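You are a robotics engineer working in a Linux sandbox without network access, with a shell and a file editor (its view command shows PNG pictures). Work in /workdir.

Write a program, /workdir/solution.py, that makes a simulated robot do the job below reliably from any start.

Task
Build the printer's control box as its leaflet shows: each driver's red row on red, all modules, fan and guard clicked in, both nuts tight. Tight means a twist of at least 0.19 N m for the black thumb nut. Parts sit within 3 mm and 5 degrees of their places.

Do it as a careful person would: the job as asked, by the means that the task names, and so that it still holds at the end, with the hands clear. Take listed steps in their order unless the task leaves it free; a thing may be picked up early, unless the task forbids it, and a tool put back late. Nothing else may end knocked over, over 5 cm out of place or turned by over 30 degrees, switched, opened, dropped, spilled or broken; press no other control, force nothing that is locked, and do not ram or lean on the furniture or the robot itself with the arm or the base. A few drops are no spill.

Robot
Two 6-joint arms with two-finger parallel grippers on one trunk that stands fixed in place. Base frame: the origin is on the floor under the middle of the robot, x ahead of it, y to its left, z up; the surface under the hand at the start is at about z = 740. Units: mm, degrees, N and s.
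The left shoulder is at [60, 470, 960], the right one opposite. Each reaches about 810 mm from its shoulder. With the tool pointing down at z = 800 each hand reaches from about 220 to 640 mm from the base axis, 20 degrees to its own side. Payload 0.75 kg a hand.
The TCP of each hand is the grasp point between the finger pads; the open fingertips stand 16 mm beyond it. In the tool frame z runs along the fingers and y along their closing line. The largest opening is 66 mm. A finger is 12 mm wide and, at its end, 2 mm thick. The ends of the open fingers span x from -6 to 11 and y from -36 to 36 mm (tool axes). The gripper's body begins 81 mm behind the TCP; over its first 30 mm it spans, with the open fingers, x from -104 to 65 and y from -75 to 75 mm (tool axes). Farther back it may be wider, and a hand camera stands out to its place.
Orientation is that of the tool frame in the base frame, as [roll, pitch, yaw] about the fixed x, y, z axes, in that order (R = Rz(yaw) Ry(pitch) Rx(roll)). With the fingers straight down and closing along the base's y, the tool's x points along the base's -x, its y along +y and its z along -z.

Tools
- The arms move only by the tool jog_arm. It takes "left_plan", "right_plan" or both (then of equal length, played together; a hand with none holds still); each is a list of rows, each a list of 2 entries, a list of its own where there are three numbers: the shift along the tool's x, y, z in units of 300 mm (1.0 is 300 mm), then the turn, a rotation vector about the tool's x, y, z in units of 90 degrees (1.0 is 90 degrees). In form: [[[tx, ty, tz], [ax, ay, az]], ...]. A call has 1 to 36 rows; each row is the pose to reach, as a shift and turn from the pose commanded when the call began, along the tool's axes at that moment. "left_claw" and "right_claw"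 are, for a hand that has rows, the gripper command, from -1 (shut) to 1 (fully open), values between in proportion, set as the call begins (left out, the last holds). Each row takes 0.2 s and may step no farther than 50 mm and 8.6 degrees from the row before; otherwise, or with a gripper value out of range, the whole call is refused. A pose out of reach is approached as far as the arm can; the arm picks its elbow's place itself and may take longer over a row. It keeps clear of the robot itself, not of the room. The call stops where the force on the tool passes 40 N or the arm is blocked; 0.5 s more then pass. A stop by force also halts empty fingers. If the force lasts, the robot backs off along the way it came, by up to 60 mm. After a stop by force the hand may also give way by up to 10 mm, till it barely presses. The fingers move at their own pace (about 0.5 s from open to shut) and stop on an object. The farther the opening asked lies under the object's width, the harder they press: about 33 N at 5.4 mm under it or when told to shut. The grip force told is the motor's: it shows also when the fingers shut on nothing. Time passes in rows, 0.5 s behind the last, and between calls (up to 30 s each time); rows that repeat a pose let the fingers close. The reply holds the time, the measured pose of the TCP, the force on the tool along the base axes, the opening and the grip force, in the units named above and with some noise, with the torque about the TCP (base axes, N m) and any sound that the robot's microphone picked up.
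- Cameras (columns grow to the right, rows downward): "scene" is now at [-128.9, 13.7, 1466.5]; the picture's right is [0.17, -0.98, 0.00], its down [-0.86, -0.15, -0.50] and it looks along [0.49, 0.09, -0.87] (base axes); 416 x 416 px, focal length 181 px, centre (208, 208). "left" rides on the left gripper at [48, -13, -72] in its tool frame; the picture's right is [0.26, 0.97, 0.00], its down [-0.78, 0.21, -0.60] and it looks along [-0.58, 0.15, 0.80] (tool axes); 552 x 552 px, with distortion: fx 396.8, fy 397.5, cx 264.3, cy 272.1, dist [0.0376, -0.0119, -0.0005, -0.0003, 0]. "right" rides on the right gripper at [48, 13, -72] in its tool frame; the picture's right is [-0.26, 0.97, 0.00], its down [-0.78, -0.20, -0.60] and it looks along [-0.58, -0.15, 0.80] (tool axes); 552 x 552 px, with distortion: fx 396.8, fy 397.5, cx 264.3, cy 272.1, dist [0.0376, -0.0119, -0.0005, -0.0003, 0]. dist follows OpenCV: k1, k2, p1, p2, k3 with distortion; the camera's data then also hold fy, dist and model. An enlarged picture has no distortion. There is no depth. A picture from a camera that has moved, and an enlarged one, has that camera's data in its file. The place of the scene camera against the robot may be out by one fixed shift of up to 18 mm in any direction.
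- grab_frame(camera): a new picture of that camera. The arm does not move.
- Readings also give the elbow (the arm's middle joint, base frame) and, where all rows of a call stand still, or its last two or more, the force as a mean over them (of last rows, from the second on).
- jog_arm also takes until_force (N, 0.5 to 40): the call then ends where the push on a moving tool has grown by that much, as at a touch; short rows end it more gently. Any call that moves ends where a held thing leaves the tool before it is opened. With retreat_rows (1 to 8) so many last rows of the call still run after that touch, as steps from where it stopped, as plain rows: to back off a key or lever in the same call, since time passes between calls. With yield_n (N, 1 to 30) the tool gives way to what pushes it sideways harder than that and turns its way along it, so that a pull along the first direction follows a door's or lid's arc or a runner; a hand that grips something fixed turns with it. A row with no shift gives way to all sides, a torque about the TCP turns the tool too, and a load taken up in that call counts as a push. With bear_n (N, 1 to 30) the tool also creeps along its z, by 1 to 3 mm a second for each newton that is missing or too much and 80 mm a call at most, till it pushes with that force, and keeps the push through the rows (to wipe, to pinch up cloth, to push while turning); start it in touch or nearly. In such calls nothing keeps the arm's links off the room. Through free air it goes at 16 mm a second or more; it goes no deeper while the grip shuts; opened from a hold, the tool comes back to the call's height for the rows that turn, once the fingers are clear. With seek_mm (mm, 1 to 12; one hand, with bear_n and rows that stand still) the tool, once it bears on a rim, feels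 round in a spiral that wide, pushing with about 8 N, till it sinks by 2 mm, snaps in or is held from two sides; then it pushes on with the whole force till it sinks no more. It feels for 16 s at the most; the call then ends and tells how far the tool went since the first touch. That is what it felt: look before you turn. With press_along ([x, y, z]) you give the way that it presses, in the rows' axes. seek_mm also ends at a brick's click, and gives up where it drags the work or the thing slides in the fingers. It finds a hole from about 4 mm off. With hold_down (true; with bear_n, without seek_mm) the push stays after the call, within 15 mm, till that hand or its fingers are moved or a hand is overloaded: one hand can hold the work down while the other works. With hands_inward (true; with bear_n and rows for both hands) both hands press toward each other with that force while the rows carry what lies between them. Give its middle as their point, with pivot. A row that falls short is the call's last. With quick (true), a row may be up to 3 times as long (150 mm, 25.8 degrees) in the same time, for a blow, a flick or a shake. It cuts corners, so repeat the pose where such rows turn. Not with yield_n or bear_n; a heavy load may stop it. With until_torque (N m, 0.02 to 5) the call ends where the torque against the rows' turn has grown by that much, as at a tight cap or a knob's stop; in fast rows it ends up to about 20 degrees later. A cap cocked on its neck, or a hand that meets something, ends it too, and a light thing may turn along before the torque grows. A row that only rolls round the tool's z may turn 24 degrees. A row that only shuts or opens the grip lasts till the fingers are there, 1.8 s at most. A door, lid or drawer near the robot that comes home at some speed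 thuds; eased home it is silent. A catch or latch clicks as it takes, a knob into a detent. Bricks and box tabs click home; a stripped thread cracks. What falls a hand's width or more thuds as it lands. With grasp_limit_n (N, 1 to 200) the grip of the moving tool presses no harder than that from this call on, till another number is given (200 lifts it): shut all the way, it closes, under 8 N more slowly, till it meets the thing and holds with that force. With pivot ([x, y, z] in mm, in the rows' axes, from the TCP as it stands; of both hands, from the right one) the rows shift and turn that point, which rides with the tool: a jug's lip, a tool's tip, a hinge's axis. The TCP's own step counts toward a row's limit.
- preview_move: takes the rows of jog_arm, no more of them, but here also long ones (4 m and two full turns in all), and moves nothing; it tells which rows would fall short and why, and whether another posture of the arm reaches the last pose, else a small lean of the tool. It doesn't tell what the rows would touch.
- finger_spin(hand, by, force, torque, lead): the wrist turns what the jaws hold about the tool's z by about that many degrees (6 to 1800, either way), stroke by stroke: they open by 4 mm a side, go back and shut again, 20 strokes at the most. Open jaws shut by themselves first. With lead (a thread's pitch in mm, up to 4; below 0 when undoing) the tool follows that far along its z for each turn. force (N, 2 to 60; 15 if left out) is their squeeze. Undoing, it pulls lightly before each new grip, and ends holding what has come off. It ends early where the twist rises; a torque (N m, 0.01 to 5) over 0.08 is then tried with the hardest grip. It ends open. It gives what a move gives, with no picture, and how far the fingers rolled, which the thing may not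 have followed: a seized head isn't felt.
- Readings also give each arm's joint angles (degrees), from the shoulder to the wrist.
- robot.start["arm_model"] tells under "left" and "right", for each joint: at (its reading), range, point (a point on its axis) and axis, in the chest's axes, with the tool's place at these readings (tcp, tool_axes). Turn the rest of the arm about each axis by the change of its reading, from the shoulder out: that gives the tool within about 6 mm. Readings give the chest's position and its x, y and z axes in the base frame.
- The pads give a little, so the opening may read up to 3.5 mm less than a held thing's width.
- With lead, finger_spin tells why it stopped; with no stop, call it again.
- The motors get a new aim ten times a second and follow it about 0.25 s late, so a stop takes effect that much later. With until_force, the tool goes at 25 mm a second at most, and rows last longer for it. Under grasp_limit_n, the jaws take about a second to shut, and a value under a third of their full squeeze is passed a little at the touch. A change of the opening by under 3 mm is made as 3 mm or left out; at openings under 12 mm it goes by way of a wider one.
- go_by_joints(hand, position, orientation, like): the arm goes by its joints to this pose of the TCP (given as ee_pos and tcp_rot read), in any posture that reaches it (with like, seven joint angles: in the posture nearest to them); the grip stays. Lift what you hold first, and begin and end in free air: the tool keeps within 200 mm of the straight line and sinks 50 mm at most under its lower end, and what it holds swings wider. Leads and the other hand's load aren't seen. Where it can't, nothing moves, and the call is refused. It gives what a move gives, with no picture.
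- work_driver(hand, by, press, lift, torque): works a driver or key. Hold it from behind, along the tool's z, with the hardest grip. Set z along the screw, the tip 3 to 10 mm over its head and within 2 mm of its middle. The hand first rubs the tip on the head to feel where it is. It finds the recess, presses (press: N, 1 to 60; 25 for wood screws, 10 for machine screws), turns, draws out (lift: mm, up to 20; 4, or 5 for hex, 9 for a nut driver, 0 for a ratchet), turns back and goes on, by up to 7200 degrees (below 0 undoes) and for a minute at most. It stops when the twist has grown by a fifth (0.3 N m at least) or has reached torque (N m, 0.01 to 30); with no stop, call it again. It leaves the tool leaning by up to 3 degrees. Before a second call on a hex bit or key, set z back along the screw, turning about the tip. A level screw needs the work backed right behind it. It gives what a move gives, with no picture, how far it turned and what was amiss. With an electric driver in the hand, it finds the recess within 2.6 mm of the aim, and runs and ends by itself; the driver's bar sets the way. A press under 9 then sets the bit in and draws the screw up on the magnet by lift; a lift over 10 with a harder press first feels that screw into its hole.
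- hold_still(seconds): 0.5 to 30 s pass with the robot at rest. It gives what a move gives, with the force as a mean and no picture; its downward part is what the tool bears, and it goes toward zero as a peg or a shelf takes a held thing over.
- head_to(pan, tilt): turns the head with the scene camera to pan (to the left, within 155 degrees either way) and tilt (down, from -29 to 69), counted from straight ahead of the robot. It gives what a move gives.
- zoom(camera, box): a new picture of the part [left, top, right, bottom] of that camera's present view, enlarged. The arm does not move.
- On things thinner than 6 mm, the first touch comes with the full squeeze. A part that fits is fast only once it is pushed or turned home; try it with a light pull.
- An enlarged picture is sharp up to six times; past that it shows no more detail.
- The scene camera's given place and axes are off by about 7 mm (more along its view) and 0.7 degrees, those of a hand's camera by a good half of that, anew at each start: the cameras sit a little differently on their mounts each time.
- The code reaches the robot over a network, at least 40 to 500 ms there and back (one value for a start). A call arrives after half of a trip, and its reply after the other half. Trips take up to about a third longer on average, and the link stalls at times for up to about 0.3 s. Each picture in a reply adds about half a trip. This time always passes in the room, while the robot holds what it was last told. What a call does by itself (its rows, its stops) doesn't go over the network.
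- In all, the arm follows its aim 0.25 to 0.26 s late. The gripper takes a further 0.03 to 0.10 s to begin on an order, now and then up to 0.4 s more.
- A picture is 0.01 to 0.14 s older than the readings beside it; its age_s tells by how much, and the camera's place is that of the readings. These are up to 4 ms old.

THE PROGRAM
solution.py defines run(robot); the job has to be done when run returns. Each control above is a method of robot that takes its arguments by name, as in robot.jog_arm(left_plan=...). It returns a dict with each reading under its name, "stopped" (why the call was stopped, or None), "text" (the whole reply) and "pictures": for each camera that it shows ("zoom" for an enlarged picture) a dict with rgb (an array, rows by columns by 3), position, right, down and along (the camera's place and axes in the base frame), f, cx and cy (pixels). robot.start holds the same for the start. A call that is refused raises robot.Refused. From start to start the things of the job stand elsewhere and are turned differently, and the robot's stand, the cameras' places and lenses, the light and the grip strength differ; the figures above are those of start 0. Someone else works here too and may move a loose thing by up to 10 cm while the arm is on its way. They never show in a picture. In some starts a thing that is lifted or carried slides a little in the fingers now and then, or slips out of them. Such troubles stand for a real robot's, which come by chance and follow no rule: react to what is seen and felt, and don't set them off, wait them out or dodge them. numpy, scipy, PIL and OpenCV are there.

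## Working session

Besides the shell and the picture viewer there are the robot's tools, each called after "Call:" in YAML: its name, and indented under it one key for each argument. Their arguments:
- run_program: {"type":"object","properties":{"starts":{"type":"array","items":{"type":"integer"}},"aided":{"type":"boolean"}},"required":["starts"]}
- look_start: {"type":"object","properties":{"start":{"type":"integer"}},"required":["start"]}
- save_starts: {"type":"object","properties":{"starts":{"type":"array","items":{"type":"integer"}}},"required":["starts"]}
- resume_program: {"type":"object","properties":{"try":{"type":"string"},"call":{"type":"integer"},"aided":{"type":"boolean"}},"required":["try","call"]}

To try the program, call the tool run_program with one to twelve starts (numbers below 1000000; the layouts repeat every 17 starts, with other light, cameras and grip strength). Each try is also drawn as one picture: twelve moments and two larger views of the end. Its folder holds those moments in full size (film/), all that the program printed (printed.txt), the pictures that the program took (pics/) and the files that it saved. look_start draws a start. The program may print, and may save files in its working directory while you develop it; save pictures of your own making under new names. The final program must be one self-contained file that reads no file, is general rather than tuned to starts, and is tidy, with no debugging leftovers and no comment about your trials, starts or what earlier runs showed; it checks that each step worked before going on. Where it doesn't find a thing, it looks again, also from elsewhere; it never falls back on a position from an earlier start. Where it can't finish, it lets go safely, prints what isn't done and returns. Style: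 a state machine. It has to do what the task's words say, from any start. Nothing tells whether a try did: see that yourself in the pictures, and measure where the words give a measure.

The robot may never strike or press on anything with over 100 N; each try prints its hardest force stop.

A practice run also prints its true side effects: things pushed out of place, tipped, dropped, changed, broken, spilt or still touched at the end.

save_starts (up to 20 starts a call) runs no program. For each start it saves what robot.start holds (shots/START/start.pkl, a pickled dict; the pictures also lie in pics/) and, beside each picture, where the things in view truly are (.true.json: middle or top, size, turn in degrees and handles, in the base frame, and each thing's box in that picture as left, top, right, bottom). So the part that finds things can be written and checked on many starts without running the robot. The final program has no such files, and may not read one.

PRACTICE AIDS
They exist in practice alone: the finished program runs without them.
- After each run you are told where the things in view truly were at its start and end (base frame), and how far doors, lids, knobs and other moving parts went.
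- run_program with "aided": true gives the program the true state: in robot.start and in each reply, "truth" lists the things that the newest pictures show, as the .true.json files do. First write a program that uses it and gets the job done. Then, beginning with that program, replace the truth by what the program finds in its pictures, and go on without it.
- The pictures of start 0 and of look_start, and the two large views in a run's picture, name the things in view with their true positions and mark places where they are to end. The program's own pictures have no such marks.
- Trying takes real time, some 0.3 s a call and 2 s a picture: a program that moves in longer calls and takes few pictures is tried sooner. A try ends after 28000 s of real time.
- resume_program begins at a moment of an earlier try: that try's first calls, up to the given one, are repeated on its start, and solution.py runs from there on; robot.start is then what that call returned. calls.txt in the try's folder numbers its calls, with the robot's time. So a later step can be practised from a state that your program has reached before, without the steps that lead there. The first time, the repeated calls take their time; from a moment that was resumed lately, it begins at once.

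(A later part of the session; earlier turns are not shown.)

```bash
cd /workdir && ./S 056_start28 | cut -c1-900; ./L 056_start28 | sed -n '/approach right sleeve/,$p' | head -75 | cut -c1-170; ./S 056_start27; ./L 056_start27 | tail -32 | cut -c1-170
```

```text
main board l tilt 0  | c91 m[-1.2 -0.1 -1.1] w[-0.9 -0.0 47.7] => 0.7 [-0.0 0.0 0.0 0.0 0.0 -0.0]
left sleeve r tilt 30  |
left sleeve r tilt 30  | c124 m[-0.1 -0.7 0.3] w[0.9 -0.5 43.9] => 0.7 [0.4 0.7 0.3 0.7 -0.5 -0]
right sleeve r tilt 51 stage  | c153 m[0.1 0.3 -0.1]
right sleeve r tilt 0  | c175 m[0.3 -0.8 -0.2] BACK c183 m[0.2 0.4 0.3] w[0.3 0.0 46.3] {TROUBLE the right sleeve is not in the fingers} RECOVER c201 m[-0.2 -0.4 0.1] w[-0.6 0.4 45.6] {TROUBLE the right sleeve is not in the fingers} RECOVER c219 m[-0.2 -0.0 0.6] w[-0.2 0.1 46.0] {TROUBLE the right sleeve is not in the fingers} RECOVER c237 m[0.0 -0.4 2.1] w[-1.5 0.2 44.1] {TROUBLE the right sleeve is not in the fingers} RECOVER c255 m[-0.5 -0.0 -0.5] w[-0.2 0.1 47.3] w[-0.7 -0.0 44.4] {TROUBLE the right sleeve is not in the fingers} RECOVER c275 m[-0.2 -0.0 0.1] w[0.0 -0.3 45.8] {TROUBLE the right sleeve is not in the fingers} RECOVER c293 m[-0.0 0.2 -0.3] w[0.5 -0.3 45.4] {TROUBLE the right sleeve is not in the fingers} RECOVER c311 m[-0.2 -0.1 -0.1] w[-0.0 0.2 45.2] {TROUBLE the right sleeve is not in the fingers} RECOVER c329 m[-0.1 -0.1 -0.5] w[0.4 -0.7 46.9] RETRY BACK c339 m[0.0 -0
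-- approach right sleeve r tilt 51 stage 
 c137 r move err [1.46 0.12 2.52 0.56 -0.63 -0.02] F[-8 -4 5] gap 27.7/0
 v43 c138 look doubt 20 share 0.76 moved [0.28 -0.59 0.84 0.33 0.27 -0.33] 0.5s
 c139 r move err [-0.5 1.83 2.39 0.08 0.07 0.23] F[-17 -9 5] gap 27.7/0
 v44 c140 look doubt 3 share 0.90 moved [1.09 0.92 -0.36 -0 -0.04 -0.05] 0.2s
-- grasp right sleeve 
 c141 r slide [3.09 5.27 -14.66] F[-19 -12 5] gap 27.7/0
 c142 r slide [1.07 2.61 -11.47] F[-18 -12 5] gap 27.7/0
 c143 r slide [0.4 2.62 -9.45] F[-18 -12 5] gap 27.7/0
 c144 r rest F[-8 -6 0] gap 11.9/33
 c145 r move err [-1.34 -1.24 -2.76 -0.43 0.2 0.06] F[18 10 -8] gap 11.9/33
 v45 c146 look_in_hand doubt 2 share 0.84 moved [0.36 0.1 -0.7 -0.15 0.31 0.39] 0.5s
-- carry right sleeve 
 c147 r move err [0.74 -0.08 0.19 0.23 -0.18 -0.47] proud [-0.09 0.93 49.92] F[2 -1 4] gap 11.9/33
== state offer at call 147
-- offer right sleeve 
 c148 r move err [0.51 1.99 0.72 0.08 -0.59 0.44] proud [5.96 -6.05 22.44] F[-13 -2 5] gap 11.9/33
 v46 c149 look_in_hand doubt 2 share 0.93 moved [0.49 0.15 -0.88 -0.17 -0.16 0.42] 0.4s
 c150 r slide [2.33 1.8 -11.74] proud [4.6 -5.3 9.13] F[-13 -3 6] gap 11.9/33
 c151 r slide [3.41 2.41 -4.43] proud [1.65 -1.23 5.49] F[-13 -3 5] gap 11.9/33
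 c152 r slide [0.35 0.63 -3.99] proud [0.74 -0.93 1.61] F[-13 -3 5] gap 11.9/34
 c153 r slide [0.61 0.37 -1.91] proud [0.33 -0.11 -0.19] F[-10 -2 4] gap 11.9/33
 c153 r close_in miss [0.11 0.33 -0.11] askew [0.56 -0.38 0.56] proud [0.33 -0.11 -0.19] F[-10 -2 4] gap 11.9/33
-- lower right sleeve 
 c154 r slide [-0 -0 -2.5] proud [0.06 0.76 -0.16] F[-13 -3 8] gap 11.9/33
-- release right sleeve 
 c155 r rest proud [-0.31 0.94 -0.04] F[9 1 -2] gap 11.9/32
 c156 r claw 27.5 proud [-0.32 0.84 0.06] F[-3 0 -1] gap 27.7/0
 c157 r move err [-0.76 0.27 -1.62 0.16 0.54 -0.05] F[15 2 -7] gap 27.7/0
== state choose at call 157
-- choose right sleeve @388s
== state approach at call 157
-- approach right sleeve r tilt 0 
 c158 r move err [0.22 -0.36 1.51 0.15 -0.25 0] F[20 8 -2] gap 27.7/0
 v47 c159 look doubt 20 share 0.85 moved [0.36 -0.54 -0.4 -0.07 -0.07 0] 0.3s
 c160 r move err [0.67 -0.73 0.78 0.06 -0.22 -0.39] F[-16 -8 1] gap 27.7/0
 v48 c161 look doubt 3 share 0.86 moved [-0.2 -0.02 -0.2 -0.04 -0.07 0] 0.2s
-- grasp right sleeve 
 c162 r slide [1.63 6.39 -11.57] F[-16 -8 3] gap 27.7/0
 c163 r slide [1.45 2.29 -12.88] F[-16 -7 3] gap 27.7/0
 c164 r slide [0.84 0.89 -10.28] F[-17 -8 3] gap 27.7/0
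 c165 r rest F[-2 0 -1] gap 12.5/34
 c166 r move err [0.31 0.06 0.76 -0.15 0.26 0.08] F[1 -0 -7] gap 12.5/33
 v49 c167 look_in_hand doubt 2 share 0.81 moved [0.05 -0.04 -0.83 -0.02 0.22 0] 0.3s
-- carry right sleeve 
 c168 r move err [-1.61 0.21 1.76 0.31 -0.11 0.04] F[-5 -8 -3] gap 12.5/33
 v50 c169 look_in_hand doubt 2 share 0.60 moved [0.07 -0.08 -0.98 0.1 0.12 -0] 0.4s
 v51 c169 look_in_hand doubt 3 share 0.60 moved [0.14 -0.05 -0.43 0.16 -0.18 -0] 0.3s
 v52 c169 look_in_hand doubt 8 share 0.60 moved [0.14 -0.05 -0.43 0.16 -0.18 -0] 0.3s
 v53 c169 look doubt 10 share 0.58 moved [0.76 -0.71 0.83 -0.18 -0.01 0.19] 0.5s
== state offer at call 169
-- offer right sleeve 
 c170 r move err [-0.57 -0.98 1.7 0.17 -0.24 0.07] proud [2.09 7.18 73.78] F[2 2 5] gap 12.5/33
 v54 c171 look_in_hand doubt 2 share 0.53 moved [0.23 -0.25 -1.01 0.33 0.32 -0.01] 0.4s
 v55 c171 look doubt 2 share 0.60 moved [-0.14 -0.02 0.82 -0.13 -0.16 0.06] 0.1s
 c172 r slide [-3.39 1.39 -12.79] proud [-0.27 3.79 60.87] F[1 2 5] gap 12.5/32
 c173 r slide [-1.64 -0.68 -5.78] proud [0.83 2.36 53.88] F[2 2 5] gap 12.5/33
 c174 r slide [-1.4 0.61 -1.99] proud [0.45 1.02 51.63] F[-1 -1 4] gap 12.5/33
 c175 r slide [-0.68 0.36 -1.53] proud [-0.81 -0.27 50.31] F[2 1 4] gap 12.5/33
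 c175 r close_in miss [0.31 -0.8 -0.21] askew [-0.22 -0.3 0.02] proud [-0.81 -0.27 50.31] F[2 1 4] gap 12.5/33
-- back_off right sleeve 
 c176 r rest proud [-2.46 0.5 52.29] F[-6 -10 -2] gap 12.5/33
 c177 r move err [0.68 0.82 0.85 -0.23 0 -0.02] proud [-3.06 1.26 71.15] F[2 1 -6] gap 12.5/33
== state offer at call 177
-- offer right sleeve 
 c178 r move err [-1.14 1.27 -0.85 0.25 -0.07 0.22] proud [-0.3 6.72 71.22] F[2 2 5] gap 12.5/33
 v56 c179 look_in_hand doubt 2 share 0.54 moved [0.08 -0.2 -1.01 0.28 0.12 -0] 0.4s
 v57 c179 look doubt 2 share 0.62 moved [-0.18 0.09 1 -0.05 -0.11 -0.02] 0.1s
 c180 r slide [-2.6 -1.26 -10.06] proud [0.62 4.3 61.32] F[1 2 4] gap 12.5/33
 c181 r slide [-2.2 0.19 -6.23] proud [0.17 1.68 54.15] F[2 2 5] gap 12.5/33
 c182 r slide [-0.7 -0.02 -2.25] proud [1.18 0.61 51.74] F[1 1 5] gap 12.5/33
 c183 r slide [-0.31 1.11 -1.64] proud [0.47 -0.28 49.77] F[-1 -3 5] gap 12.5/33
 c183 r close_in miss [0.26 0.49 0.33] askew [0.3 -0.13 0.26] proud [0.47 -0.28 49.77] F[-1 -3 5] gap 12.5/33
-- enter right sleeve 
 c184 r wiggle 3.5 proud [0.38 0.01 46.39] F[4 4 5] gap 12.5/33

main board l tilt 0  | c91 m[-1.3 0.0 -1.2] BACK c99 m[-2.0 -0.0 -0.5] BACK c107 m[-0.7 -0.2 -0.7] w[-1.3 -0.7 45.3] => 0.7 [-0.0 0.0 0.0 0.0 0.0 -0.0]
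left sleeve r tilt 30  | c138 m[-0.0 0.1 1.5] w[1.0 -1.4 43.3] => 0.8 [0.3 0.5 0.8 0.6 -0.2 -0]
right sleeve r tilt 39 stage  | c167 m[0.4 -0.4 -0.4]
right sleeve r tilt 12  | c189 m[-0.6 0.0 0.0] w[1.5 -0.8 46.2] => 0.5 [-0.1 -0.1 0.4 0.1 -0.1 -0]
hood l tilt 12  | c222 m[0.0 0.7 0.4] w[-1.9 -0.2 4.8] => 0.6 [0.0 0.0 -0.0 0.0 0 0.0]
left nut r tilt 15 stage  | c250 m[0.2 0.6 0.4]
left nut l tilt 3 stage  | c274 m[-0.1 -1.5 0.7] {TROUBLE HOPELESS the left nut is out of reach}
 v77 c258 look doubt 20 share 0.68 moved [-0.08 -0.93 -1.43 0.18 -0.07 0.01] 0.4s
 c259 l move err [0.04 1.41 1.46 0.19 -0.04 -0.26] F[-9 17 2] gap 39.4/0
 v78 c260 look doubt 3 share 0.59 moved [-0.73 0.16 -1.55 0.05 -0.13 0] 0.5s
-- grasp left nut 
 c261 l slide [-1.28 -8.12 -12.57] F[-10 18 1] gap 39.4/0
 c262 l slide [-0.84 -1.84 -6.77] F[-9 16 2] gap 39.4/0
 c263 l slide [-0.19 -1.58 -6.75] F[-9 15 2] gap 39.4/0
 c264 l rest F[-9 12 -2] gap 24.6/28
 c265 l move err [2.41 -0.72 0.49 -0.2 -0.2 0.1] F[3 -4 -6] gap 24.6/27
 v79 c266 look_in_hand doubt 2 share 0.65 moved [-0.03 0.5 -0.65 -0.04 -0.47 0] 0.6s
-- carry left nut 
 c268 l move err [-0.71 2.69 -1.98 0.22 0.32 0.64] proud [-2.78 -0.81 47.71] F[3 -4 4] gap 24.6/27
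== state offer at call 268
-- offer left nut 
 c269 l move err [1.21 -0.95 0.54 -0.01 -0.01 0.15] proud [-9.64 0.87 22.24] F[-14 14 4] gap 24.6/27
 v80 c270 look_in_hand doubt 2 share 0.62 moved [-0.08 0.51 -0.6 0 -0.53 -0] 0.3s
 c271 l slide [-1.09 -3.84 -11.49] proud [-5.84 -0.55 9.9] F[-13 15 4] gap 24.6/27
 c272 l slide [0.46 -2.95 -5.2] proud [-1.72 0.06 5.08] F[-13 16 3] gap 24.6/27
 c273 l slide [-0.11 -0.38 -3.58] proud [-1.3 0.29 1.36] F[-9 9 4] gap 24.6/27
 c274 l slide [-0.31 -0.82 -1.66] proud [-1.52 0.16 -1.03] F[-13 15 4] gap 24.6/27
 c274 l close_in miss [-0.16 -1.52 0.73] askew [-0.15 -0.11 0.05] proud [-1.52 0.16 -1.03] F[-13 15 4] gap 24.6/27
-- lower left nut 
 c275 l slide [-0 -0 -2.5] proud [-0.9 0.5 -1.74] F[-10 12 6] gap 24.6/27
-- release left nut 
 c276 l rest proud [-0.45 0.4 -1.65] F[5 -6 -0] gap 24.6/27
 c277 l claw 39.4 proud [-0.54 1.07 -2.07] F[14 -14 0] gap 39.7/0
 c278 l move err [0.42 0.34 0.11 -0.22 -0.07 -0.11] F[1 -3 -9] gap 39.7/0
== state choose at call 278
-- choose left nut @752s
TROUBLE HOPELESS the left nut is out of reach
 c281 l move err [-1.23 -0.71 -1.69 -0.15 0.35 0.37] F[2 0 -8] gap 39.7/0
 <282 grab_frame> taken
```

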